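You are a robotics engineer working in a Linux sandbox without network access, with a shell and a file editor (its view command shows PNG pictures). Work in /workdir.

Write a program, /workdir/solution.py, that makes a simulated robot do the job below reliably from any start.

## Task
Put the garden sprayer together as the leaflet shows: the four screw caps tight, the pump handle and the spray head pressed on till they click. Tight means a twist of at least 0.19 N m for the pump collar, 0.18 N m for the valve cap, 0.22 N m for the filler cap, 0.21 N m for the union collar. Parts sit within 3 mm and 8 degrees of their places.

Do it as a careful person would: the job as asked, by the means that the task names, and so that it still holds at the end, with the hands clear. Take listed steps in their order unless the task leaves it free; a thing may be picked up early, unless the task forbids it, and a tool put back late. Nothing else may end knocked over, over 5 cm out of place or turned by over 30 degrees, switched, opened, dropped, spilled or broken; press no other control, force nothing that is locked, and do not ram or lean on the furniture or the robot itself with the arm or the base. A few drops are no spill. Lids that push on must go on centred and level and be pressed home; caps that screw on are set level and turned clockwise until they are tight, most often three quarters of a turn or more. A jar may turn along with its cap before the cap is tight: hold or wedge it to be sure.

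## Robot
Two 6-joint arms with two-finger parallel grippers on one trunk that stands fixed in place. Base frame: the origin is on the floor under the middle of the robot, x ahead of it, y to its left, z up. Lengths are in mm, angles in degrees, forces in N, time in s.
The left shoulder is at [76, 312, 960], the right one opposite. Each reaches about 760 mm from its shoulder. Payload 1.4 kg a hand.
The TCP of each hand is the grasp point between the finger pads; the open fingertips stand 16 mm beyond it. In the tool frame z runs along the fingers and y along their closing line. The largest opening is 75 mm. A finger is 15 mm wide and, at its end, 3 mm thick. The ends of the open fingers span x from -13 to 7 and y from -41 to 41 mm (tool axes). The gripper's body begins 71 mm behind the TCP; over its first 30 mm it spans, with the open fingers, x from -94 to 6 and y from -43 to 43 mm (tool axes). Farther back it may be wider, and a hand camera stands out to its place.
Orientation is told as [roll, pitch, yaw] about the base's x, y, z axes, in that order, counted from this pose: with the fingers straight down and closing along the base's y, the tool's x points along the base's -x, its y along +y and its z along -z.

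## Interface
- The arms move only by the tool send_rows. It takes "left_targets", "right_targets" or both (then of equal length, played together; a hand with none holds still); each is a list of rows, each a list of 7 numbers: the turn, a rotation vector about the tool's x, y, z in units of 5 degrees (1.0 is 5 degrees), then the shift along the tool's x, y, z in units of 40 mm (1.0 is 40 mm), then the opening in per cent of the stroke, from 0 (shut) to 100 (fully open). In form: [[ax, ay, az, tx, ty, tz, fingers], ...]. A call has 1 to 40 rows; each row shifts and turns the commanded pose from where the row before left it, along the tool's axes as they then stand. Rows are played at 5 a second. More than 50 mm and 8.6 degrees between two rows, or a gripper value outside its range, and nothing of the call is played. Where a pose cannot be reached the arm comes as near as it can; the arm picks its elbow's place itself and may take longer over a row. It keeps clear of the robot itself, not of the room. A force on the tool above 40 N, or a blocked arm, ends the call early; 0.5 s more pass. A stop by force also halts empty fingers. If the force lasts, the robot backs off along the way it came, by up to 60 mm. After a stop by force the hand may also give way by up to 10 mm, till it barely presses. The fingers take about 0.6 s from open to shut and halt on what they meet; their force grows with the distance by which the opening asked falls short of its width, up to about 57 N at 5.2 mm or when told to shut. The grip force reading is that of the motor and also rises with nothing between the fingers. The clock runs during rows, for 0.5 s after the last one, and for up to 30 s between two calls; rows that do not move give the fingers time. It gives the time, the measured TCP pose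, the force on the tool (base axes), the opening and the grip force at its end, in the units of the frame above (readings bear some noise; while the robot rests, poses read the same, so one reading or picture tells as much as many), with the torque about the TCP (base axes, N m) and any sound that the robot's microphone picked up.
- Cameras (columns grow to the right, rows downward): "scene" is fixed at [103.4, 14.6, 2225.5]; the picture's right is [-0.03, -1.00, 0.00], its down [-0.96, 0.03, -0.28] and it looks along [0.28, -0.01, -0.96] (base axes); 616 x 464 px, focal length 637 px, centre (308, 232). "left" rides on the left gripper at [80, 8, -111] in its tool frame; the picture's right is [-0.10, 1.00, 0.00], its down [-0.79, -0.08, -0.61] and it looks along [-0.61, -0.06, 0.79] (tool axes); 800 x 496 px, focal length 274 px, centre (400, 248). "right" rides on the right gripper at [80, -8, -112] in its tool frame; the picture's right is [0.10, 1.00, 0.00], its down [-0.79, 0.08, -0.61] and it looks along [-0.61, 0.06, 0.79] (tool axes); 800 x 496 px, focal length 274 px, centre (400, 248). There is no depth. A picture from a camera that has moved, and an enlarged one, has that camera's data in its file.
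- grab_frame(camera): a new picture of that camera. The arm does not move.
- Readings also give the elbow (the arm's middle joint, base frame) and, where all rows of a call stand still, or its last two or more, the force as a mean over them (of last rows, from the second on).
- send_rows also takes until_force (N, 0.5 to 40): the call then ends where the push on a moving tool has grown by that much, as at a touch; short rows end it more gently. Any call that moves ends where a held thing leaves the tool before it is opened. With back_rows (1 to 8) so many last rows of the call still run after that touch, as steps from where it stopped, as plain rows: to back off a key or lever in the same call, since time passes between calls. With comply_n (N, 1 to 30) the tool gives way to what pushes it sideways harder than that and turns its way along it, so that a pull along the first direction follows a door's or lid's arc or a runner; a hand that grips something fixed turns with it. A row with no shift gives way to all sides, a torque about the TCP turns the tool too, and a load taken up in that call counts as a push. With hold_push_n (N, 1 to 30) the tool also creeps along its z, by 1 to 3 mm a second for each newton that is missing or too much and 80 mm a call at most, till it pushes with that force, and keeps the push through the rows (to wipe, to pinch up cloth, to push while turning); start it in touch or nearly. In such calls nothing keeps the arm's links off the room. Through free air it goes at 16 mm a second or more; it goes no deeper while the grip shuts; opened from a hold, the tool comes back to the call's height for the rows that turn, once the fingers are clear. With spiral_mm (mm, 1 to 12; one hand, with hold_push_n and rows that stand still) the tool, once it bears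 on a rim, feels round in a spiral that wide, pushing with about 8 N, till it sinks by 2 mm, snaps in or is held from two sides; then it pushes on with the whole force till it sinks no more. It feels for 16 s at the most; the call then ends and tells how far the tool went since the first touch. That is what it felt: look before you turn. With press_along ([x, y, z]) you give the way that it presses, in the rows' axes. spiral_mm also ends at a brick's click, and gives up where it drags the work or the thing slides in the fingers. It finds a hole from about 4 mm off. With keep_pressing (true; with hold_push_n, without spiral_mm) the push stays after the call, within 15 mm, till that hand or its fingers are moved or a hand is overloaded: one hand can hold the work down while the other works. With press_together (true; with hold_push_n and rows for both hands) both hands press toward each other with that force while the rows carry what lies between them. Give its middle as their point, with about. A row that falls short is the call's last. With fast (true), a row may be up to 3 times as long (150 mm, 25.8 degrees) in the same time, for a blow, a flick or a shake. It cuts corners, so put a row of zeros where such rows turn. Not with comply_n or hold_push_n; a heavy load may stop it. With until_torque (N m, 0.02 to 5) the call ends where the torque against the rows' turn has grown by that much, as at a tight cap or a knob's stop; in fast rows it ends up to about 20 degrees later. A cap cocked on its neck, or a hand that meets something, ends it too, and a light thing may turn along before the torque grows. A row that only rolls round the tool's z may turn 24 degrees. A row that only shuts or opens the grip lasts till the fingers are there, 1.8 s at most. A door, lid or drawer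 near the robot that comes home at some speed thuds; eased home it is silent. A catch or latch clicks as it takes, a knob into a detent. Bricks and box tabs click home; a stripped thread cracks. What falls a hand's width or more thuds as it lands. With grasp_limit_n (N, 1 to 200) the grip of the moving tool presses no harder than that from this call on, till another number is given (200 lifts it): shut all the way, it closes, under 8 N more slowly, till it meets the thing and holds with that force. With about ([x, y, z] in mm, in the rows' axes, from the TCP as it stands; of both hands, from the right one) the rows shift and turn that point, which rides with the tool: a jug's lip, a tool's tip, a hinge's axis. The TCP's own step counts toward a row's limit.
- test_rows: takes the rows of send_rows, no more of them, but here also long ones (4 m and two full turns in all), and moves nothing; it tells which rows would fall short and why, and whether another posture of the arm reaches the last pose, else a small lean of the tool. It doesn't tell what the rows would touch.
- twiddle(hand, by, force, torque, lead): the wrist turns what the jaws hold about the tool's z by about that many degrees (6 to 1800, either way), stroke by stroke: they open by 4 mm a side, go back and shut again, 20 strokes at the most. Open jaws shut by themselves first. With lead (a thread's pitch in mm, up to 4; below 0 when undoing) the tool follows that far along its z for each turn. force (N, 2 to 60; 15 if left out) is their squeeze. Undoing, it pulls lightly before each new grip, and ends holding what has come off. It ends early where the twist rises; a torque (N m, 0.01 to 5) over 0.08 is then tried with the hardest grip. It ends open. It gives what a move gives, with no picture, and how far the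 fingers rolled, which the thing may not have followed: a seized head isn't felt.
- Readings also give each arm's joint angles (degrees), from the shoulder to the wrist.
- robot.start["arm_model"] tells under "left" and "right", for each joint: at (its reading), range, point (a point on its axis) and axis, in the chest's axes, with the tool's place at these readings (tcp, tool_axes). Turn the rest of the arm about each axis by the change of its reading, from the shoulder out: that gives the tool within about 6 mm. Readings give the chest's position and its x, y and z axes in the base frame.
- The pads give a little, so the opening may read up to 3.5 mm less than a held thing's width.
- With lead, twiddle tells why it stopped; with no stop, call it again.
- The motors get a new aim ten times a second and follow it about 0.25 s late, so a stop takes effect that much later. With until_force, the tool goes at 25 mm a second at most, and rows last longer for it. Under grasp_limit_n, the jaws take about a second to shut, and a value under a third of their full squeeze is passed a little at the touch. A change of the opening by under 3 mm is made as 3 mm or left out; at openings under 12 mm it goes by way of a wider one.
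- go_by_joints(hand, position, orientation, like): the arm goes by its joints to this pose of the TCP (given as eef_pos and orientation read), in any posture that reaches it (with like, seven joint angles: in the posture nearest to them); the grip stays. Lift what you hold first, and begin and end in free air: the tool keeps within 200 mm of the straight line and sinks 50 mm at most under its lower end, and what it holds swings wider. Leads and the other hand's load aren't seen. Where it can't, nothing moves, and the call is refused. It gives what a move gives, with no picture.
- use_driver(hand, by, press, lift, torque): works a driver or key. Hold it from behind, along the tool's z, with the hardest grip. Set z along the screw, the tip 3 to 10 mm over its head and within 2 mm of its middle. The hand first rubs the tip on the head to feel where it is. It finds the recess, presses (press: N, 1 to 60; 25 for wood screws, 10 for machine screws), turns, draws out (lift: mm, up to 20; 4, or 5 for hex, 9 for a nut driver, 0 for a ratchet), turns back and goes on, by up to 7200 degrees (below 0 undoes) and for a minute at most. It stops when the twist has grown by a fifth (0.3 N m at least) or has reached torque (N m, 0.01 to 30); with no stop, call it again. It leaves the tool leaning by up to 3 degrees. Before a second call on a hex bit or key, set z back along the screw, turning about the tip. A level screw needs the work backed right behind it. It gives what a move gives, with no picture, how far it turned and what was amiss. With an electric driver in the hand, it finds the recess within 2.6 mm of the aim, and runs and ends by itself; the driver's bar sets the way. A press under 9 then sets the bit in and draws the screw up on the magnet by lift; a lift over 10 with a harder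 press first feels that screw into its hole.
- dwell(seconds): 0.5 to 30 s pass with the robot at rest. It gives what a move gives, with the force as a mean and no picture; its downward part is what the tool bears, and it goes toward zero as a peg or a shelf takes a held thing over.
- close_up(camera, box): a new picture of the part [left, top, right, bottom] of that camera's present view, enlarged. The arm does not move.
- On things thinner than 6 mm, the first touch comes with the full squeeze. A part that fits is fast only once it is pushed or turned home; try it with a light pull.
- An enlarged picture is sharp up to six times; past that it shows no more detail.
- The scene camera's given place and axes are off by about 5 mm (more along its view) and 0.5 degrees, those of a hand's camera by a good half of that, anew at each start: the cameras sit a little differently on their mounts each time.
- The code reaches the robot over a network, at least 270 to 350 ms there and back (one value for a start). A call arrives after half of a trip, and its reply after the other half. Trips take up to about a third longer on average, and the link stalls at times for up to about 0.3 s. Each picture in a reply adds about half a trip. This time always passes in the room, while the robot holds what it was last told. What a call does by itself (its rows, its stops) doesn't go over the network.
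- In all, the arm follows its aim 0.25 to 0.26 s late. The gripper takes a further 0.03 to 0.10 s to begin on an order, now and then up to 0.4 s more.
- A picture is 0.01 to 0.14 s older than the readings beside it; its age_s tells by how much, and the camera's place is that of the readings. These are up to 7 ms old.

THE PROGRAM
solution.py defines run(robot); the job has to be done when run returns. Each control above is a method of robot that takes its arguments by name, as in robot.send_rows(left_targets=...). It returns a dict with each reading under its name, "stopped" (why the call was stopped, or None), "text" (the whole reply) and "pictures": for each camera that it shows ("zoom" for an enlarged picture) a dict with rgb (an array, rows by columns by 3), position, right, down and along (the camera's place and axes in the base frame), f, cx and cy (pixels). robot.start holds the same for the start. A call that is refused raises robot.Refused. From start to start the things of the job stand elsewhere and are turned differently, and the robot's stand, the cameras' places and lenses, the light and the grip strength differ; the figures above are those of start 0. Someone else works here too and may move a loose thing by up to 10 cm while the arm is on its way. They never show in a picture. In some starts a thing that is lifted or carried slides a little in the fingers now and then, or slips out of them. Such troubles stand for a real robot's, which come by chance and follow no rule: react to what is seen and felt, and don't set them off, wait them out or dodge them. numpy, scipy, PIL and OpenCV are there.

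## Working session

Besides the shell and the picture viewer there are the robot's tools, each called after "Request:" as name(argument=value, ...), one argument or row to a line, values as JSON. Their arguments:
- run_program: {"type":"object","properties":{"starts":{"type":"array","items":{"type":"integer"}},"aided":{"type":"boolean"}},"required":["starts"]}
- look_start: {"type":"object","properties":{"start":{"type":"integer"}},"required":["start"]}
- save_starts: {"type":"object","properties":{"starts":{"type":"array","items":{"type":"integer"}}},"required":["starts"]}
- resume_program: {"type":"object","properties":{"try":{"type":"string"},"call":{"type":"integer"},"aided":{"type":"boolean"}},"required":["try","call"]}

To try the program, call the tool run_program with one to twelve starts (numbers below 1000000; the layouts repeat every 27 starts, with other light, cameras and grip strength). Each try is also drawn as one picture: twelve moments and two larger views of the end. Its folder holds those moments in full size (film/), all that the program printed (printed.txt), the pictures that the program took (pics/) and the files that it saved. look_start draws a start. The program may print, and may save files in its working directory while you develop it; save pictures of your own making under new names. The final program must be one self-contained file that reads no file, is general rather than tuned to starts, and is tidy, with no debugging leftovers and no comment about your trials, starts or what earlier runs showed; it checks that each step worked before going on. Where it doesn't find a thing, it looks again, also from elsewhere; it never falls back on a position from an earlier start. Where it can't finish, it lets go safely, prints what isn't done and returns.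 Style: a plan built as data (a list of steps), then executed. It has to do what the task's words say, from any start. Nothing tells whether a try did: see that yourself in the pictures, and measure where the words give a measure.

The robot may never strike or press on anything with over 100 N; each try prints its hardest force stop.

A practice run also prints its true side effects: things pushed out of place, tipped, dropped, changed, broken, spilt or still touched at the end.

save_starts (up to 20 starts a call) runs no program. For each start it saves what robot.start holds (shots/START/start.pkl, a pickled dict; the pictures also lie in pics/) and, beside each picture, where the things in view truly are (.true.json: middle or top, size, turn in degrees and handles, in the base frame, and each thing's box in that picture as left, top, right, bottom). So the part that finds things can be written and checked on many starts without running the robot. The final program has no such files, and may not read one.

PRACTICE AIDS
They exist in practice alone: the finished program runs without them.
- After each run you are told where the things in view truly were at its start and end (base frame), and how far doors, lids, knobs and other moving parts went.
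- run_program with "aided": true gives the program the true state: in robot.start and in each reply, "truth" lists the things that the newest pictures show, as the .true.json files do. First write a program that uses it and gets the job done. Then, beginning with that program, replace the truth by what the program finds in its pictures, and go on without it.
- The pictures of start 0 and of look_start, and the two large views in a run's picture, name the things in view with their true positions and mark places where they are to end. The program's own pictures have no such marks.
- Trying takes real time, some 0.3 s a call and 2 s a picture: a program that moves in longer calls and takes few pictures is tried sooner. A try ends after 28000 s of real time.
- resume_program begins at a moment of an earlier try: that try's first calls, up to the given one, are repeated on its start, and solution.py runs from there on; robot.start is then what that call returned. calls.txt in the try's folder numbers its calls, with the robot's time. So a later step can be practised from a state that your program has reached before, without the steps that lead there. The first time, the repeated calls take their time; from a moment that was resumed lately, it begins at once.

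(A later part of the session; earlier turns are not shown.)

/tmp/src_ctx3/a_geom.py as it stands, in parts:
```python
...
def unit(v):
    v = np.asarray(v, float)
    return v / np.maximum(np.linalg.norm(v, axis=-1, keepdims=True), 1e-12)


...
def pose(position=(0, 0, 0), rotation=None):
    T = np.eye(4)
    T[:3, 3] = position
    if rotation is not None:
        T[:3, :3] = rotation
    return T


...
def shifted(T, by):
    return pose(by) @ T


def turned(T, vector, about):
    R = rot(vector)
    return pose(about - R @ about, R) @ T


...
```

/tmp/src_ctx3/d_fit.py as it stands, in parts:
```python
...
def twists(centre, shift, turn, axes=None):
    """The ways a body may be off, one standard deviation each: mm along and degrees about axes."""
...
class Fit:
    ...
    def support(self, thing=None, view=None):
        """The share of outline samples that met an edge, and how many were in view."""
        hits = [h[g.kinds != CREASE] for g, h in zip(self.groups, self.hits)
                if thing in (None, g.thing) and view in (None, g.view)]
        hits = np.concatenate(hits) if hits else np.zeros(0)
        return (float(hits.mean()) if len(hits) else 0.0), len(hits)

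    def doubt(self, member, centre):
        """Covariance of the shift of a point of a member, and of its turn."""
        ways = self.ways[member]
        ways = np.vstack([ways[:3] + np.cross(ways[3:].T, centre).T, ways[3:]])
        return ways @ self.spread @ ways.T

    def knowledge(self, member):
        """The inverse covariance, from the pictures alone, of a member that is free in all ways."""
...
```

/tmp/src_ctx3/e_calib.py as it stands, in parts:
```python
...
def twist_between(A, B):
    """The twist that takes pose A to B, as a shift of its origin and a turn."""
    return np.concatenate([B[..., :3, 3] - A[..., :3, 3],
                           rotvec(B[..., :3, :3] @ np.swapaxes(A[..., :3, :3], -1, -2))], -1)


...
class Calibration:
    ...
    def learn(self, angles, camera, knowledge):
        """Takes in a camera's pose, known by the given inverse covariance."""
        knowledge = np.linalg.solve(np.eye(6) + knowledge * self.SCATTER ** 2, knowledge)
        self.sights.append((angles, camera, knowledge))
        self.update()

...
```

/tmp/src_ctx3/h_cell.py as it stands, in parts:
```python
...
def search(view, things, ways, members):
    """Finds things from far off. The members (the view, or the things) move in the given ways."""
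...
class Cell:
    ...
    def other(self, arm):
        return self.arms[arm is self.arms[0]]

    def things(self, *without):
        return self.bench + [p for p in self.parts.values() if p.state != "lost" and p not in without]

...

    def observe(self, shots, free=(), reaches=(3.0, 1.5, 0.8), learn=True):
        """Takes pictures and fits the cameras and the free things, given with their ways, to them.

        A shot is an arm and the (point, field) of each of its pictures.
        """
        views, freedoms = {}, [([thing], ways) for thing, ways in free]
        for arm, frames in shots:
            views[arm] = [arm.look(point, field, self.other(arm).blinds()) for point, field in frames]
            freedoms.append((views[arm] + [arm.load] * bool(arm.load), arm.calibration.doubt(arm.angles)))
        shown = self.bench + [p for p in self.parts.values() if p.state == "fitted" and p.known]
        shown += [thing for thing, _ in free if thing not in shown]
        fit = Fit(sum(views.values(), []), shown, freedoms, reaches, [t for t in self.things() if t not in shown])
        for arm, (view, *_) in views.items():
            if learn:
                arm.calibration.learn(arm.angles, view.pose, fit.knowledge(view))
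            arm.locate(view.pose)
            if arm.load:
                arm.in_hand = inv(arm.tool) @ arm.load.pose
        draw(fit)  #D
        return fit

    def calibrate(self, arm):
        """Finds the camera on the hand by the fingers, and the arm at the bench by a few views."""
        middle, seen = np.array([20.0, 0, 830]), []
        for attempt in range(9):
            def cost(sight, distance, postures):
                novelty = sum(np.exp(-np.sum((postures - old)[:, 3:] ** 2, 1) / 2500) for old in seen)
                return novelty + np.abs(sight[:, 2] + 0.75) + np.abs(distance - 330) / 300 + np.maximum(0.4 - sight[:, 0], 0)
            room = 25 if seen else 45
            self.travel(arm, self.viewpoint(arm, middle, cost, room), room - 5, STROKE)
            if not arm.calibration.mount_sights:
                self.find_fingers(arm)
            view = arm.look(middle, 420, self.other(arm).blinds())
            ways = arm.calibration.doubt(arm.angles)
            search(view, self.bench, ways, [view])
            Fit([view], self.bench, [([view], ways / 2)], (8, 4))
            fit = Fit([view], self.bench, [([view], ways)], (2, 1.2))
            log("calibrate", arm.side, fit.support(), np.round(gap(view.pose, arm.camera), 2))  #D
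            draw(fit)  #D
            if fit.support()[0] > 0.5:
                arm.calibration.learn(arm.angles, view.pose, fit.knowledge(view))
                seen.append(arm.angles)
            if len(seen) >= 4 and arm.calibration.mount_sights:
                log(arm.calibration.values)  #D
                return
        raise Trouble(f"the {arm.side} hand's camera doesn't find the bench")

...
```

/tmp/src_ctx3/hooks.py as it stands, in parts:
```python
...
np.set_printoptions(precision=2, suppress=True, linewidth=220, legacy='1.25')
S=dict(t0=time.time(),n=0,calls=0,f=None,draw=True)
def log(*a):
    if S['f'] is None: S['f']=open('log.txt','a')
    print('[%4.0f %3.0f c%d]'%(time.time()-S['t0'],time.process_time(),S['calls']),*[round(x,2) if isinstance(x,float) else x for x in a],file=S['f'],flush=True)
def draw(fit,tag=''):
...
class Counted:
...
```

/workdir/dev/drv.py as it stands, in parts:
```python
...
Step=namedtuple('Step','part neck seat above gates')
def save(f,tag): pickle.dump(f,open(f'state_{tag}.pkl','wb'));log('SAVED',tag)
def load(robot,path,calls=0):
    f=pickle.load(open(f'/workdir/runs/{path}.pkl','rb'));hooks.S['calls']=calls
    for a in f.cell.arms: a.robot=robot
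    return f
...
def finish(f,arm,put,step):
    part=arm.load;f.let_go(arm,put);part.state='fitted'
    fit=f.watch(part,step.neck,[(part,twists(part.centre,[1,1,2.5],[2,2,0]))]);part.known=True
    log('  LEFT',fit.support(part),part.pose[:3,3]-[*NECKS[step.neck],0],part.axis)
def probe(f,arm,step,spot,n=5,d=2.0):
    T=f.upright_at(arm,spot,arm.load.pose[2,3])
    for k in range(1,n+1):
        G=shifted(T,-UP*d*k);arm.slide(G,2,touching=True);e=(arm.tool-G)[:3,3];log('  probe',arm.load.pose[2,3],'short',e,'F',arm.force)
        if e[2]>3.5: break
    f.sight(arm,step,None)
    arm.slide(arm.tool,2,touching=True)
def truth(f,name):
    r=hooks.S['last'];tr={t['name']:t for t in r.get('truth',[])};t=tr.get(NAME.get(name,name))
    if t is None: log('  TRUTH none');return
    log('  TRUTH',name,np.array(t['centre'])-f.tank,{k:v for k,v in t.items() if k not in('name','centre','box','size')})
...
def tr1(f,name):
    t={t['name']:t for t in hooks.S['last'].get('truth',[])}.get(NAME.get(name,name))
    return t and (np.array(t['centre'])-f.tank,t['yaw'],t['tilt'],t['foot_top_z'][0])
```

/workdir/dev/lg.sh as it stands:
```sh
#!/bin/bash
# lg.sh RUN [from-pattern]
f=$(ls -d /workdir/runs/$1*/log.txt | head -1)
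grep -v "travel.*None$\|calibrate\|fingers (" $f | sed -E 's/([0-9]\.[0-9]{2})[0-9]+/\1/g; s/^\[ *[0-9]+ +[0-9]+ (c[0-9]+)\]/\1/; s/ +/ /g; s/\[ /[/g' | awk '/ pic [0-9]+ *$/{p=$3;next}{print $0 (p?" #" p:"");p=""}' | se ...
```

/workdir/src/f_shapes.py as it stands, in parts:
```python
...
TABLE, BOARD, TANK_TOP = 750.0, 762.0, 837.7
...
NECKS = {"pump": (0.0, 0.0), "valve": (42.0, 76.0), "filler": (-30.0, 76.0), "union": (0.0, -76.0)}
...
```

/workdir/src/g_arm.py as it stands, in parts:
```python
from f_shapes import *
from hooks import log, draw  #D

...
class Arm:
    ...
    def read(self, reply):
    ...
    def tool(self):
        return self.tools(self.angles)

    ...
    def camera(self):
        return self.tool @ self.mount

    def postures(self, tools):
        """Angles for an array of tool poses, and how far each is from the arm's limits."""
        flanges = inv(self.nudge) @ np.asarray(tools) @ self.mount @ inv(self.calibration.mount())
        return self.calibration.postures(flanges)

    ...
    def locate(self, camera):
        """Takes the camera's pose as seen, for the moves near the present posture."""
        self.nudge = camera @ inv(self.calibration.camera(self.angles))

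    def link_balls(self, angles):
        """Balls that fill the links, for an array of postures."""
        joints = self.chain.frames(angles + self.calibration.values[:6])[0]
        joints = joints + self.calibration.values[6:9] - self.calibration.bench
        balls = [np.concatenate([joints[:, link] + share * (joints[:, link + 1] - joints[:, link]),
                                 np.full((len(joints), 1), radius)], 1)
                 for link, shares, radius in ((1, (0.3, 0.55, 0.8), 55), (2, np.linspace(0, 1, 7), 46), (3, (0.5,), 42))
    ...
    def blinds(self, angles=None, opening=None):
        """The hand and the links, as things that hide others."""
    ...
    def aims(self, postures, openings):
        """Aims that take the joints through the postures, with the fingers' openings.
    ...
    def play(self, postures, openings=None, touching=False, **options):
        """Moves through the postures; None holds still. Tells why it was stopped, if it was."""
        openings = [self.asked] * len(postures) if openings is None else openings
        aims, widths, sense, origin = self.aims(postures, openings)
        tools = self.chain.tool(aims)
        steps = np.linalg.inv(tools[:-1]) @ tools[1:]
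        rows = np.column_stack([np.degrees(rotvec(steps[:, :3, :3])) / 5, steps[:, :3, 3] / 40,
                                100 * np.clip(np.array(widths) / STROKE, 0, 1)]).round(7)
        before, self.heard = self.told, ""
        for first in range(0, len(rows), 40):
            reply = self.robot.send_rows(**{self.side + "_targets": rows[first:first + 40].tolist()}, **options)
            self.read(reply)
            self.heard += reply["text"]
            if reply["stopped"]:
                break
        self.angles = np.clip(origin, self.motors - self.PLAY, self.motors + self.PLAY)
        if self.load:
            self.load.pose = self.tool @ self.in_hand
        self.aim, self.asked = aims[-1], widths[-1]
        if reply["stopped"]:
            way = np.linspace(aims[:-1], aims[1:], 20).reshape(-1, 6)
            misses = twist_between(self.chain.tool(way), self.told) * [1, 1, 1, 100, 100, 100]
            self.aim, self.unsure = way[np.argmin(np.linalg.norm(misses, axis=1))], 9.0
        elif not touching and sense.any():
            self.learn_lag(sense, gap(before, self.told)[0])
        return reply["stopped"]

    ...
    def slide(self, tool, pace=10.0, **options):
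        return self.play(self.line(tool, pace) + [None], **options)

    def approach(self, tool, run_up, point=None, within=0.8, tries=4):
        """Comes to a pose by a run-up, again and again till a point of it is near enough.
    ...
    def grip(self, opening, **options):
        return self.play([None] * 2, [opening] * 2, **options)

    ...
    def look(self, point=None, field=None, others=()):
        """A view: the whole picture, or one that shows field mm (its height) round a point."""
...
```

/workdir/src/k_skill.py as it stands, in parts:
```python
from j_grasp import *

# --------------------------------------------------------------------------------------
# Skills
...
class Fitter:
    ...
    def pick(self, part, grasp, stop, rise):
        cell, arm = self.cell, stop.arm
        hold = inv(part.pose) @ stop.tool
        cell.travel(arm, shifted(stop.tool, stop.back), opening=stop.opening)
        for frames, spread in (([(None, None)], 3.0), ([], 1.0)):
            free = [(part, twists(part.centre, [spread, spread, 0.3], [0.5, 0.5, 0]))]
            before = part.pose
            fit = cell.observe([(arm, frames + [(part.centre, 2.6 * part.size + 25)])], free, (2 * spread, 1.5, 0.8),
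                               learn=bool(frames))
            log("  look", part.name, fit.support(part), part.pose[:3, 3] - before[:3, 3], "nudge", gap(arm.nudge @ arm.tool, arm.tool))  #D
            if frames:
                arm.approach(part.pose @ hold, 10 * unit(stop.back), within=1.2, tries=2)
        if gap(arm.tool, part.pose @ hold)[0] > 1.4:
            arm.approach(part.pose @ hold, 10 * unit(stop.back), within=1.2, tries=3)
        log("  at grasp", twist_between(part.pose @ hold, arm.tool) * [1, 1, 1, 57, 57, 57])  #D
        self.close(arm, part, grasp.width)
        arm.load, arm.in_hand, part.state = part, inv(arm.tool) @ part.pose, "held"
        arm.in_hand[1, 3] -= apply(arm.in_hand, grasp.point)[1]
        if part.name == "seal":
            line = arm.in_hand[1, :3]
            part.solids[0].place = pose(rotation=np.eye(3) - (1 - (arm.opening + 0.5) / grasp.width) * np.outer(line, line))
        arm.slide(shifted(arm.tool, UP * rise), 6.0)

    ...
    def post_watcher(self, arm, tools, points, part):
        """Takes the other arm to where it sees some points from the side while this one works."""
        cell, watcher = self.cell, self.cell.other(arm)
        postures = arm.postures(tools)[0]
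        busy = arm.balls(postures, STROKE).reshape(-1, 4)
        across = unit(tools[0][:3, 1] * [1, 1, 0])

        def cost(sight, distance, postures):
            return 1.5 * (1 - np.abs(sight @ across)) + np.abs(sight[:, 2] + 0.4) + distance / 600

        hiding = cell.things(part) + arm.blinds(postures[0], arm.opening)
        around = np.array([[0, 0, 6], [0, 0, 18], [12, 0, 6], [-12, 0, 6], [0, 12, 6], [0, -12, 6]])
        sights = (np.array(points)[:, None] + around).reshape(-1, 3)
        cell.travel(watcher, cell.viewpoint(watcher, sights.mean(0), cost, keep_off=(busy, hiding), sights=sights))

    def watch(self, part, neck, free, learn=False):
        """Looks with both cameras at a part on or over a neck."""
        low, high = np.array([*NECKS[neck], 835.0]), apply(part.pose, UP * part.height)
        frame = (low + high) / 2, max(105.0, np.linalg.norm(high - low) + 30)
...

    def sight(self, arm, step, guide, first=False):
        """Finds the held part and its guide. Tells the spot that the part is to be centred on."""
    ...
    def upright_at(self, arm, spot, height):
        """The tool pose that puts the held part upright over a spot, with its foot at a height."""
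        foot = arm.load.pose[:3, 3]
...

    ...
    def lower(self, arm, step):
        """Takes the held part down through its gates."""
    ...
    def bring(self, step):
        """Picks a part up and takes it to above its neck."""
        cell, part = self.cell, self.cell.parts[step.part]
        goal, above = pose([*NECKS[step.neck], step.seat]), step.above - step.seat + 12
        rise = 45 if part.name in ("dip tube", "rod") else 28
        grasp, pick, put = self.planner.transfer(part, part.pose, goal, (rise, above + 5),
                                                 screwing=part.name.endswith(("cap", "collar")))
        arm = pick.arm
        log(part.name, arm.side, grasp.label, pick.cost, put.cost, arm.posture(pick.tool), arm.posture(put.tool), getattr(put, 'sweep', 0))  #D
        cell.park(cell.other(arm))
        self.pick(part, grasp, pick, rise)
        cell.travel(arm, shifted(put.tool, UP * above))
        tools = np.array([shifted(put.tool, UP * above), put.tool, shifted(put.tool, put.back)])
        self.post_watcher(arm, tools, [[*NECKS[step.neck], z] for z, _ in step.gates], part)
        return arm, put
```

```bash
cd /workdir; dev/lg.sh 017 . 250| grep -v "approach\|look\|at grasp" | sed 's/array(//; s/, / /g'
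```

```text
c543 0 tq 0.07 F [-1.9 -1.5 -0.2] turned -88.64 ([-30. 77. 857.]) 113.0 0 845.0) 
c547 cap (0.98 170) [0.1 -0.28 845.57] [-0. 0. 1.] #1
c548 SAVED s0
c550 1 tq 0.1 F [-2.5 -1.2 0.9] turned -89.31 ([-30. 77. 857.]) 24.0 0 845.0) 
c554 cap (0.95 161) [0.29 -0.28 845.04] [-0.02 -0. 1. ] #2
c555 SAVED s1
c557 2 tq 0.07 F [-2.1 -2.5 0.5] turned -88.86 ([-31. 77. 856.]) -63.0 0 844.0) 
c561 cap (0.91 174) [0.16 -0.27 843.99] [0.01 -0. 1. ] #3
c562 SAVED s2
c564 3 tq 0.1 F [-1. -3. 0.3] turned -88.75 ([-31. 77. 855.]) -150.0 0 843.0) 
c568 cap (0.89 171) [0.55 -0.32 843.23] [0. 0. 1.] #4
c569 SAVED s3
c571 4 tq 0.08 F [-0.2 -1.8 -0.8] turned -88.86 ([-31. 77. 854.]) 123.0 0 842.0) 
c575 cap (0.89 169) [1.04 -0.35 842.58] [-0. -0. 1.] #5
c576 SAVED s4
c578 TEXT stopped in row 6 (left hand): the torque grew by the amount asked; the commanded pose is now the measured one
c578 5 tq -0.19 F [-1.3 1.3 -0.3] turned -22.75 ([-31. 76. 854.]) 103.0 0 842.0) stopped in row 6 (left hand): the torque grew by the amount asked; the commanded pose is now the measured one
c582 cap (0.97 153) [-0.24 -0.42 842.63] [-0.02 -0. 1. ] #6
c583 SAVED s5
c585 6 5 tq 0.29 F [2.1 -4.2 0.1] turned -3.76 ([-31. 77. 854.]) 99.0 0 842.0) 16.7
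c586 6 10 tq 0.22 F [3. -3.1 -0.1] turned -8.5 ([-30. 77. 854.]) 98.0 0 842.0) 16.7
c587 6 15 tq 0.18 F [2.6 -2.3 0. ] turned -13.42 ([-30. 77. 854.]) 97.0 0 842.0) 17.1
c588 6 20 tq 0.55 F [2.7 -4.6 1.2] turned -17.98 ([-30. 77. 854.]) 96.0 0 842.0) 16.6
c589 6 25 tq 0.66 F [1. -3.6 0.9] turned -22.28 ([-29. 77. 854.]) 94.0 0 842.0) 17.5
c590 6 30 tq 0.55 F [1.4 -2.2 0.1] turned -27.25 ([-29. 77. 854.]) 93.0 0 842.0) 20.1
c591 6 35 tq 0.62 F [0.2 -1.6 -0.2] turned -32.8 ([-29. 77. 854.]) 93.0 0 842.0) 20.4
c592 6 40 tq 0.53 F [-1. -2.3 0.6] turned -37.47 ([-29. 77. 854.]) 93.0 0 842.0) 19.7
c593 6 45 tq 0.58 F [1.6 -3.7 -0.1] turned -42.87 ([-29. 77. 854.]) 93.0 0 842.0) 20.2
c594 6 50 tq 0.56 F [4.4 -5.9 0.9] turned -47.18 ([-30. 77. 854.]) 92.0 0 842.0) 19.5
c595 6 55 tq 0.48 F [0.4 -2.3 -0.8] turned -52.31 ([-30. 77. 854.]) 92.0 0 842.0) 18.4
c596 6 60 tq 0.65 F [1. -4.6 0.7] turned -56.99 ([-30. 77. 854.]) 92.0 0 842.0) 19.3
c597 6 65 tq 0.56 F [-1.9 -1.8 0.6] turned -62.57 ([-29. 77. 854.]) 92.0 0 842.0) 19.2
c598 6 70 tq 0.73 F [-3.2 -0.3 -0.9] turned -66.46 ([-29. 77. 854.]) 92.0 0 842.0) 20.8
c599 6 75 tq 0.45 F [-1.1 -0.8 0.1] turned -72.07 ([-29. 77. 854.]) 91.0 0 842.0) 21.1
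c600 6 80 tq 0.39 F [-1.5 -2.8 0. ] turned -77.22 ([-29. 77. 854.]) 91.0 0 842.0) 20.8
c601 6 85 tq 0.56 F [-2.8 -2.4 0.2] turned -82.24 ([-29. 77. 854.]) 91.0 0 842.0) 18.3
c602 6 90 tq 0.54 F [-3.5 -0.1 0.6] turned -87.68 ([-29. 77. 854.]) 91.0 0 842.0) 17.4
c606 cap (0.95 168) [0.58 -0.35 842.43] [-0.01 0. 1. ] #7
c607 SAVED s6
c609 7 5 tq 1.25 F [3. -7.9 -2.6] turned -2.56 ([-30. 77. 854.]) 89.0 1 842.0) 58.7
c610 7 10 tq 1.46 F [1.3 -6.6 -1.9] turned -6.6 ([-30. 78. 854.]) 86.0 1 842.0) 58.5
c611 7 15 tq 1.44 F [0. -6.7 -1. ] turned -11.01 ([-30. 78. 854.]) 86.0 1 842.0) 59.0
c612 7 20 tq 1.34 F [-2.6 -4.1 0. ] turned -15.54 ([-30. 78. 854.]) 85.0 1 842.0) 58.8
c613 7 25 tq 1.06 F [0.4 -3.8 -3.1] turned -21.17 ([-30. 78. 854.]) 85.0 1 842.0) 58.9
c614 7 30 tq 0.87 F [5.6 -6.6 -5.6] turned -26.59 ([-30. 78. 854.]) 85.0 1 842.0) 59.1
c615 7 35 tq 1.49 F [5.3 -9.4 -7.1] turned -29.96 ([-31. 79. 855.]) 84.0 1 842.0) 57.6
c616 7 40 tq 1.83 F [1.4 -8.4 -3.8] turned -34.07 ([-31. 80. 855.]) 84.0 1 842.0) 58.4
c617 7 45 tq 1.58 F [1.3 -5.6 0.1] turned -39.06 ([-31. 80. 855.]) 83.0 1 842.0) 58.8
c618 7 50 tq 1.15 F [-0.1 -2.6 0.7] turned -44.53 ([-32. 81. 855.]) 83.0 1 842.0) 59.0
c619 7 55 tq 1.17 F [-0.2 -3.6 1.3] turned -49.97 ([-31. 81. 855.]) 82.0 1 842.0) 59.2
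c620 7 60 tq 1.27 F [-1.7 -3.1 0. ] turned -54.46 ([-31. 81. 854.]) 82.0 1 842.0) 59.0
c621 7 65 tq 1.13 F [-0.8 -4. 0.2] turned -59.74 ([-31. 81. 854.]) 82.0 1 842.0) 58.8
c622 7 70 tq 1.4 F [-1.2 -5.2 0. ] turned -64.5 ([-31. 82. 854.]) 81.0 1 842.0) 58.0
c623 7 75 tq 1.26 F [-0.6 -5.9 0.3] turned -69.2 ([-31. 83. 855.]) 81.0 1 842.0) 57.7
c624 7 80 tq 1.85 F [-5.3 -6.3 -0.2] turned -73.87 ([-31. 84. 855.]) 81.0 1 842.0) 59.0
c625 7 85 tq 1.07 F [-2.1 -3.5 1. ] turned -79.8 ([-31. 86. 855.]) 80.0 1 842.0) 59.0
c626 7 90 tq 1.11 F [-0.2 -5.9 -0.1] turned -85.39 ([-31. 86. 855.]) 80.0 1 842.0) 57.0
c630 cap (0.40 198) [0.87 -0.96 841.29] [-0.01 -0.02 1. ] #8
c631 SAVED s7
```

```bash
cd /workdir; python - <<'E'
import cv2,numpy as np
d='/workdir/runs/015_start1/dbg/'
cv2.imwrite('/tmp/a.jpg',np.vstack([cv2.imread(d+'009.jpg'),cv2.imread(d+'027.jpg')]))
E
dev/lg.sh 015 "pin right" 150 | head -8
```

```text
c73 pin right (42, 31.0, 8, 25.0) 0.52 0.67 [42.45 32.68 101.48 6.03 3.96 -4.67] [31.35 42.2 64.11 33.7 -2. 1.95]
c77 look pin (0.93, 148) [-0.19 -0.61 0.24] nudge (1.87, 0.30) #7
c78 approach [-1.09 -0.49 -0.65] 0.58 [0.06 0.11 0.19 -0.98 -0.43 0.35]
c79 approach [-0.16 0.19 0.12] 0.25 [0.11 0.15 0.05 -0.63 0.41 -0.43]
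c80 look pin (0.96, 94) [0.19 0.5 -0.36] nudge (1.54, 0.28) #8
c80 at grasp [-0.21 0.83 0.42 -0.12 -0.07 0.08]
c81 gripped 5.0 of 6
c86 sight (0.51, 125) None off [-3.99 -2.36 866.36] lean [-1.13 0.56] F [-3.3 -2.3 -0.4] hand [23.93 0.22 27.86] #9
```

View /tmp/a.jpg

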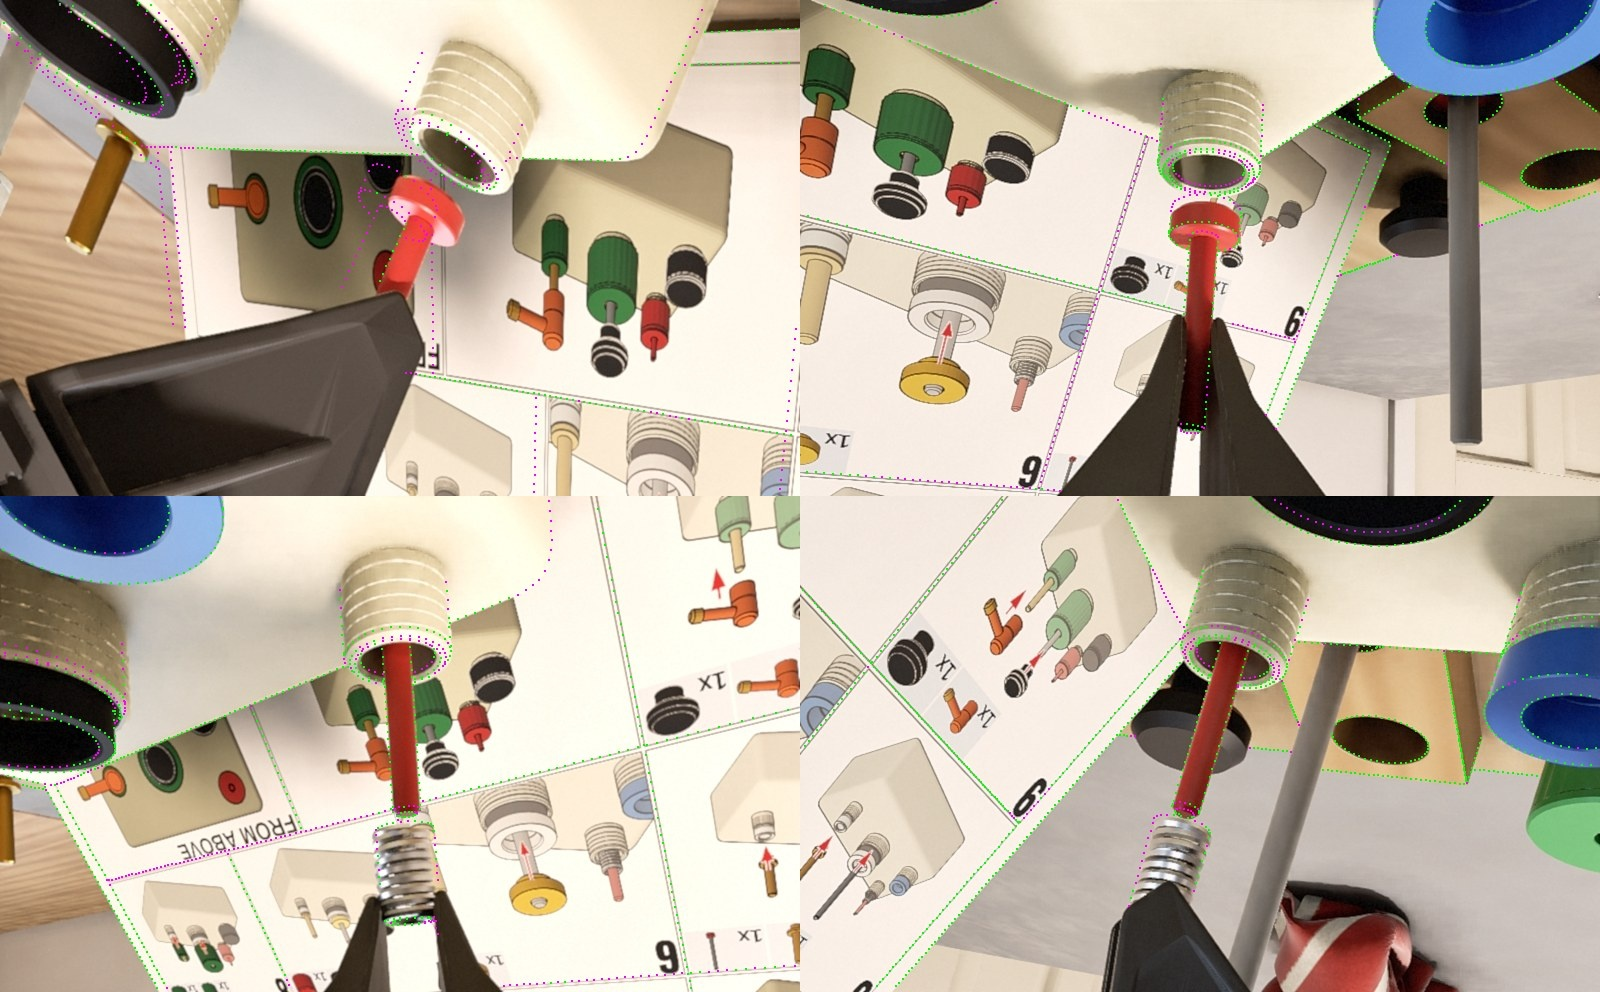

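```bash
cd /workdir; python - <<'E'
def sub(f,a,b,n=1):
    s=open(f).read(); assert a in s,(f,a); open(f,'w').write(s.replace(a,b,n))
h='src/h_cell.py'
s=open(h).read()
a=s.index('    def observe(');b=s.index('    def calibrate(')
s=s[:a]+'''    def landmarks(self):
        return self.bench + [p for p in self.parts.values() if p.state == "fitted" and p.known]

    def fit(self, views, freedoms, reaches, sought=()):
        """Fits to the landmarks and the sought things. The tank has some play on its board."""
        shown = self.landmarks()
        shown += [thing for thing in sought if thing not in shown]
        board = [thing for thing in self.bench if thing.name not in ("tank", "necks")]
        poses = [thing.pose for thing in board]
        play = board, twists(UP * BOARD, [0.7, 0.7, 0], [0, 0, 0.3])
        fit = Fit(views, shown, freedoms + [play], reaches, [t for t in self.things() if t not in shown])
        for thing, before in zip(board, poses):
            thing.pose = before
        return fit

    def orient(self, arm):
        """Finds where an arm is by a whole picture, which it hands back."""
        view = arm.look(others=self.other(arm).blinds())
        ways, expected = arm.calibration.doubt(arm.angles), view.pose
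        fit = self.fit([view], [([view], ways)], (8, 3, 1.5))
        if fit.support()[0] < 0.55 and fit.support()[1] > 60:
            view.pose = expected
            ways = np.hstack([ways, twists(view.eye, 5, 0.7)])
            search(view, self.bench, ways, [view])
            fit = self.fit([view], [([view], arm.calibration.doubt(arm.angles) * 2)], (6, 3, 1.5))
        log("  orient", arm.side, fit.support(), gap(expected, view.pose))  #D
        if fit.support()[0] < 0.55: draw(fit)  #D
        if fit.support()[0] < 0.45:
            view.pose = expected
            return view
        arm.calibration.learn(arm.angles, view.pose, fit.knowledge(view))
        arm.locate(view.pose)
        return view

    def observe(self, shots, free=(), reaches=(3.0, 1.5, 0.8), learn=False):
        """Takes pictures and fits the cameras and the free things, given with their ways, to them.

        A shot is an arm and the (point, field) of each of its pictures.
        """
        views, freedoms = {}, [([thing], ways) for thing, ways in free]
        for arm, frames in shots:
            views[arm] = [arm.look(point, field, self.other(arm).blinds()) for point, field in frames]
            freedoms.append((views[arm] + [arm.load] * bool(arm.load), twists(arm.camera[:3, 3], 0.7, 0.15)))
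        fit = self.fit(sum(views.values(), []), freedoms, reaches, [thing for thing, _ in free])
        for arm, (view, *_) in views.items():
            if learn:
                arm.calibration.learn(arm.angles, view.pose, fit.knowledge(view))
            loaded = arm.load and arm.load.pose
            arm.locate(view.pose)
            if arm.load:
                arm.hold(loaded)
        draw(fit)  #D
        return fit

'''+s[b:]
open(h,'w').write(s)
g='src/g_arm.py'
sub(g,'''        self.nudge = camera @ inv(self.calibration.camera(self.angles))
''','''        self.nudge = camera @ inv(self.calibration.camera(self.angles))
        if self.load:
            self.load.pose = self.tool @ self.in_hand

    def hold(self, place):
        """Takes the load's pose as seen."""
        self.load.pose, self.in_hand = place, inv(self.tool) @ place
''')
sub(g,'''        self.angles = np.clip(origin''','''        S["data"].append((self.side, aims[-1], self.motors, self.force, self.moment, self.lag, reply["stopped"]))  #D
        self.angles = np.clip(origin''')
sub(g,"from hooks import log, draw  #D","from hooks import log, draw, S  #D")
sub('src/hooks.py',"draw=True)","draw=True,data=[])")
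k='src/k_skill.py'
s=open(k).read()
a=s.index('        for frames, spread in (([(None');b=s.index('        if gap(arm.tool, part.pose @ hold)[0] > 1.4')
s=s[:a]+'''        cell.orient(arm)
        for spread in (3.0, 1.0):
            free = [(part, twists(part.centre, [spread, spread, 0.3], [0.5, 0.5, 0]))]
            before = part.pose
            fit = cell.observe([(arm, [(part.centre, 2.6 * part.size + 25)])], free, (2 * spread, 1.5, 0.8))
            log("  look", part.name, fit.support(part), part.pose[:3, 3] - before[:3, 3], "nudge", gap(arm.nudge @ arm.tool, arm.tool))  #D
            if spread > 1:
                arm.approach(part.pose @ hold, 10 * unit(stop.back), within=1.2, tries=2)
'''+s[b:]
s=s.replace('''keep_off=(busy, hiding), sights=sights))
''','''keep_off=(busy, hiding), sights=sights))
        cell.orient(watcher)
''')
s=s.replace('''        tools = np.array([shifted(put.tool, UP * above), put.tool, shifted(put.tool, put.back)])
''','''        cell.orient(arm)
        tools = [shifted(put.tool, UP * above), put.tool, shifted(put.tool, put.back)]
        sweep = np.radians(np.arange(20, getattr(put, "sweep", 0) + 20, 20))
        tools = np.array(tools + [turned(put.tool, -angle * UP, goal[:3, 3]) for angle in sweep])
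''')
s+='''
    # ---- screwing

    def swing_round(self, arm, start, spot, first, last, sink=0.0):
        """Postures that turn the tool clockwise round a spot, from one angle to another."""
        angles = np.linspace(first, last, 2 + int(abs(last - first) / 6))
        return list(arm.postures([shifted(turned(start, -np.radians(a) * UP, spot), -UP * sink * a / 360)
                                  for a in angles[1:]])[0])

    def twist(self, arm, spot):
        """The torque, in N m, that the hand meets against a clockwise turn round a spot."""
        return arm.moment[2] + np.cross(arm.tool[:3, 3] - spot, arm.force)[2] / 1000

    def screw(self, arm, stop, step):
        part, spot = arm.load, np.array([*NECKS[step.neck], 0.0])
        squeeze = 0.55 / (2 * 0.55 * part.radius / 1000)
        start = self.upright_at(arm, spot, part.pose[2, 3])
        height, arm.load, part.state, part.known = part.pose[2, 3], None, "fitted", False
        for stroke in range(30):
            arm.grip(0, grasp_limit_n=squeeze)
            pressed = shifted(start, -UP * (2.0 if stroke == 0 else 0.5))
            stopped = arm.play(self.swing_round(arm, pressed, spot, 0, stop.sweep, 3.0), touching=True, until_torque=0.25)
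            turn = -np.degrees(twist_between(start, arm.tool)[5])
            log(" stroke", stroke, turn, self.twist(arm, spot), arm.force, S["tr"](part.name))  #D
            if stopped and turn < stop.sweep - 25:
                for _ in range(4):
                    arm.play(self.swing_round(arm, pressed, spot, turn, turn + 6, 3.0), touching=True)
                    turn += 6
                    log("   more", self.twist(arm, spot), arm.force, S["tr"](part.name))  #D
                break
            back = self.swing_round(arm, start, spot, turn, 0)
            arm.play([None] * 2 + back + [None], [stop.opening] * (len(back) + 3))
            sunk = 3.0 * turn / 360
            part.pose = shifted(part.pose, -UP * sunk)
            if stroke % 3 == 0:
                fit = self.watch(part, step.neck, [(part, twists(part.centre, [0.7, 0.7, 1.5], [1.5, 1.5, 0]))])
                log("  cap", fit.support(part), part.pose[:3, 3] - spot, part.axis)  #D
            start, height = shifted(start, UP * (part.pose[2, 3] - height)), part.pose[2, 3]
        arm.load = part
'''
s=s.replace("from j_grasp import *\n","from j_grasp import *\nfrom hooks import S  #D\n")
open(k,'w').write(s)
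E
cat > solution.py <<'E'
import sys; sys.path.insert(0,'/workdir/dev')
from drv import *
def run(robot):
    robot=hooks.Counted(robot)
    f=load(robot,'017_start1/state_s6',607);c=f.cell;arm,put=f.keep;hooks.S['tr']=lambda n:tr1(f,n)
    arm.slide(shifted(arm.tool,put.back),7);c.parts['filler cap'].state='fitted';c.parts['filler cap'].known=True
    for step in (Step('valve cap','valve',854,888.2,[(866.2,'pin'),(856,None)]),Step('union collar','union',854,920.7,[(892.3,'riser'),(868.4,'riser')]),Step('pump collar','pump',854,924.3,[(885.3,'rod'),(873.2,'barrel')])):
        part=c.parts[step.part];arm,put=f.bring(step);spot=f.lower(arm,step)
        arm.slide(f.upright_at(arm,spot,857),4,touching=True)
        probe(f,arm,step,spot,9,1.5);truth(f,step.part);f.keep=arm,put;save(f,'set'+step.neck)
        f.screw(arm,put,step);put.back=put.last.back
        finish(f,arm,put,step);truth(f,step.part);save(f,step.neck)
        pickle.dump(hooks.S['data'],open('data.pkl','wb'))
    step=Step('handle','pump',915,924.3,[(924.3,'rod')]);part=c.parts[step.part]
    arm,put=f.bring(step);spot=f.lower(arm,step);f.keep=arm,put;save(f,'sethandle');arm.grip(0,grasp_limit_n=200)
    T=f.upright_at(arm,spot,918)
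    for k in range(1,16):
        G=shifted(T,-UP*2.5*k);st=arm.slide(G,2,touching=True);log('press',part.pose[:3,3],part.axis,'short',(arm.tool-G)[:3,3],arm.force,tr1(f,'handle'),[k for k in hooks.S['last'] if not k.startswith(('left','right','chest'))])
        if st or arm.force[2]>33 or 'click' in arm.heard: break
    f.sight(arm,step,None);arm.slide(arm.tool,2,touching=True);finish(f,arm,put,step);truth(f,step.part);save(f,'handle')
    pickle.dump(hooks.S['data'],open('data.pkl','wb'))
E
```

```text
(no output)
```

Request:
resume_program(
  try="017_start1",
  call=607,
  aided=true,
)

```text
start 1: the program crashed; ended at 1256 s after 70 calls; force stops 0; side effects: gs bonnet is still touched; picture: runs/018_start1/film.png
truly, at the start (base frame, mm): neck seal middle [385.0, 146.0, 768.0], turned -55.0 degrees; pump barrel middle [391.0, 236.0, 808.0], turned -132.0 degrees; piston rod middle [560.0, 112.0, 832.0], turned -90.0 degrees; guide bush middle [302.0, 177.0, 770.0], turned -165.0 degrees; valve pin middle [396.0, 27.0, 786.0], turned 38.0 degrees; valve spring middle [505.0, 235.0, 772.0], turned 137.0 degrees; filler sieve middle [505.0, -301.0, 783.0], turned -11.0 degrees; dip tube middle [560.0, -273.0, 811.0], turned -90.0 degrees; brass riser middle [642.0, -378.0, 793.0], turned -169.0 degrees; pump collar middle [475.0, 182.0, 783.0], turned -90.0 degrees; pump handle middle [628.0, 178.0, 777.0], turned -149.0 degrees; valve cap middle [301.0, 27.0, 775.0], turned -166.0 degrees; filler cap middle [291.0, -227.0, 774.0], turned 26.0 degrees; union collar middle [287.0, -156.0, 778.0], turned -159.0 degrees; spray head middle [404.0, -268.0, 773.0], turned 92.0 degrees; green tube middle [382.0, -684.0, 754.0]
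truly, at the end (base frame, mm): neck seal middle [500.0, -82.0, 858.0], turned -74.0 degrees; pump barrel middle [500.0, -82.0, 826.0], turned -164.0 degrees; piston rod middle [500.0, -82.0, 854.0], turned -112.0 degrees; guide bush middle [500.0, -82.0, 873.0], turned 166.0 degrees; valve pin middle [544.0, -7.0, 864.0], turned 17.0 degrees; valve spring middle [544.0, -7.0, 856.0], turned 102.0 degrees; dip tube middle [499.0, -158.0, 818.0], turned -74.0 degrees; brass riser middle [499.0, -158.0, 889.0], turned -141.0 degrees; pump collar middle [475.0, 182.0, 783.0], turned -90.0 degrees; pump handle middle [628.0, 178.0, 777.0], turned -149.0 degrees; valve cap middle [544.0, -15.0, 879.0], turned -94.0 degrees; filler cap middle [470.0, -7.0, 854.0], turned 91.0 degrees; union collar middle [287.0, -156.0, 778.0], turned -159.0 degrees; spray head middle [404.0, -268.0, 773.0], turned 92.0 degrees; sprayer tank middle [499.0, -83.0, 809.0], turned -90.0 degrees; garden sprayer board middle [545.0, -83.0, 773.0], turned -90.0 degrees
Traceback (most recent call last):
  File "solution.py", line 8, in run
    part=c.parts[step.part];arm,put=f.bring(step);spot=f.lower(arm,step)
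                                                       ~~~~~~~^^^^^^^^^^
  File "/workdir/src/k_skill.py", line 121, in lower
    raise Trouble(f"the {part.name} doesn't go in")
g_arm.Trouble: the valve cap doesn't go in
```

```bash
cd /workdir; dev/lg.sh 018 . 170| grep -v "approach\|look\|at grasp\|SAVED" | sed 's/array(//; s/, / /g; s/the commanded pose is.*//'
```

```text
c608 valve cap left (50 18.0 8 16.0) 0.52 1.33 [-48.14 21.32 137.15 -27.81 0.12 -0.98] [-41.17 47.39 56.28 40.18 38.22 -40.77] 90.0
c611 orient left (0.61 354) (1.78 0.49)
c616 gripped 31.1 of 31.8
c620 orient left (0.68 642) (0.74 0.12)
c622 orient right (0.67 547) (2.31 0.14)
c624 sight (0.35 127) (0.59 64) off [-0.2 6.91 895.9 ] lean [0.25 -1.3 ] F [-3.3 2.5 -0.1] hand [18.07 -0.39 18.79] #3
c630 sight (0.83 137) (0.0 0) off [2.17 -0.82 866.66] lean [-0.35 2.92] F [0.6 -0.8 2.4] hand [20.03 -0.2 21.78] #4
c635 sight (0.85 134) (1.0 1) off [-0.49 0.7 868. ] lean [-0.3 -0.11] F [0.8 0. 1.5] hand [20.1 -0.26 21.67] #5
c635 gate 866.2 0
c638 sight (0.84 149) (0.0 0) off [5.73 -0.97 866.91] lean [0.35 1.91] F [1.3 -2.1 4.1] hand [20.13 -0.19 21.65] #6
c641 sight (0.8 140) (0.66 3) off [-0.38 -0.49 868.11] lean [0.21 -0.25] F [-0.6 0.2 1.3] hand [20.12 -0.22 21.68] #7
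c641 gate 866.2 1
c644 sight (0.88 149) (0.66 6) off [7.93 1.41 866.95] lean [-0.04 2.52] F [2.4 -2.1 4.3] hand [20.24 -0.14 21.49] #8
c647 sight (0.82 139) (0.5 6) off [-0.76 0.36 868.11] lean [0.31 -0.12] F [0.1 -0.3 1.6] hand [20.13 -0.21 21.67] #9
c647 gate 866.2 2
c650 sight (0.89 150) (0.5 8) off [3.98 0.55 866.78] lean [0.06 1.4 ] F [0.7 0.1 3.6] hand [20.01 -0.2 21.82] #10
c656 sight (0.83 135) (0.28 7) off [-0.95 0.13 867.03] lean [-0.14 -0.57] F [0.3 0.2 2. ] hand [20.13 -0.24 21.69] #11
c660 sight (0.80 136) (0.33 9) off [-0.35 -0.25 869.15] lean [0.05 0.12] F [0.6 -0.9 1.4] hand [20.13 -0.24 21.68] #12
c660 gate 866.2 3
c663 sight (0.91 147) (0.44 9) off [3.3 0.55 866.67] lean [-0.15 1.35] F [-0.4 -0.7 4.3] hand [20. -0.2 21.81] #13
c667 sight (0.75 153) (0.22 9) off [2.35 -0.04 867.71] lean [0.24 0.31] F [0.8 0. 1.1] hand [18.79 -0.45 23.72] #14
c671 sight (0.83 134) (0.5 8) off [-2.42 -0.06 868.97] lean [-0.23 -0.56] F [-1.6 1.7 0.4] hand [19.97 -0.25 21.89] #15
c674 sight (0.78 134) (0.53 13) off [-3.82 0.49 869.75] lean [-0.05 -0.13] F [-0.5 -0.6 1.2] hand [20.06 -0.21 21.77] #16
c674 gate 866.2 4
c677 sight (0.91 145) (0.37 16) off [0.58 0.55 866.78] lean [-0.45 0.94] F [-1.6 -0.7 4.4] hand [19.99 -0.17 21.83] #17
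```

```bash
cd /workdir; python - <<'E'
import cv2,numpy as np
d='/workdir/runs/018_start1/dbg/'
cv2.imwrite('/tmp/a.jpg',np.vstack([cv2.imread(d+'003.jpg'),cv2.imread(d+'005.jpg')]))
E
dev/lg.sh 018 . 150 | head -18
```

```text
c608 valve cap left (50, 18.0, 8, 16.0) 0.52 1.33 [-48.14 21.32 137.15 -27.81 0.12 -0.98] [-41.17 47.39 56.28 40.18 38.22 -40.77] 90.0
c611 orient left (0.61, 354) (1.78, 0.49)
c612 look valve cap (1.0, 94) [1.21 -0.3 0.42] nudge (4.14, 0.52) #1
c613 approach [-0.52 -0.11 1.08] 0.16 [2.5 0.34 -0.1 -1.44 -4.05 2.77]
c614 look valve cap (0.98, 141) [0.63 -1.25 0.17] nudge (3.82, 0.46) #2
c615 approach [0.13 0.1 1.15] 0.1 [2.44 0.53 -0.12 -1.58 -3.59 2.75]
c615 at grasp [0.13 0.1 1.15 -0.08 -0.06 -0.01]
c616 gripped 31.1 of 31.8
c620 orient left (0.68, 642) (0.74, 0.12)
c622 orient right (0.67, 547) (2.31, 0.14)
c624 sight (0.35, 127) (0.59, 64) off [-0.2 6.91 895.9 ] lean [0.25 -1.3 ] F [-3.3 2.5 -0.1] hand [18.07 -0.39 18.79] #3
c625 approach [1.66 -0.57 1.24] 0.29 [0. -0.11 0.69 -2.82 -0.94 2.08]
c626 approach [0.88 -0.61 1.22] 0.31 [0.05 -0.01 0.61 -2.73 -1.94 2.24]
c627 approach [1.88 -0.91 1.17] 0.43 [0.06 -0.11 0.7 -2.36 -1.51 2.88]
c628 approach [1.21 -1.69 1.08] 0.67 [0.03 0.14 0.23 -1.85 -1.74 2.09]
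c630 sight (0.83, 137) (0.0, 0) off [2.17 -0.82 866.66] lean [-0.35 2.92] F [0.6 -0.8 2.4] hand [20.03 -0.2 21.78] #4
c631 approach [-2.05 1.71 -1.87] 0.55 [0.04 0.27 -0.17 -2.18 -1.62 2.01]
c632 approach [-1.8 1.66 -1.29] 0.92 [-0.07 -0.13 0.74 -3.29 -0.58 2.51]
```

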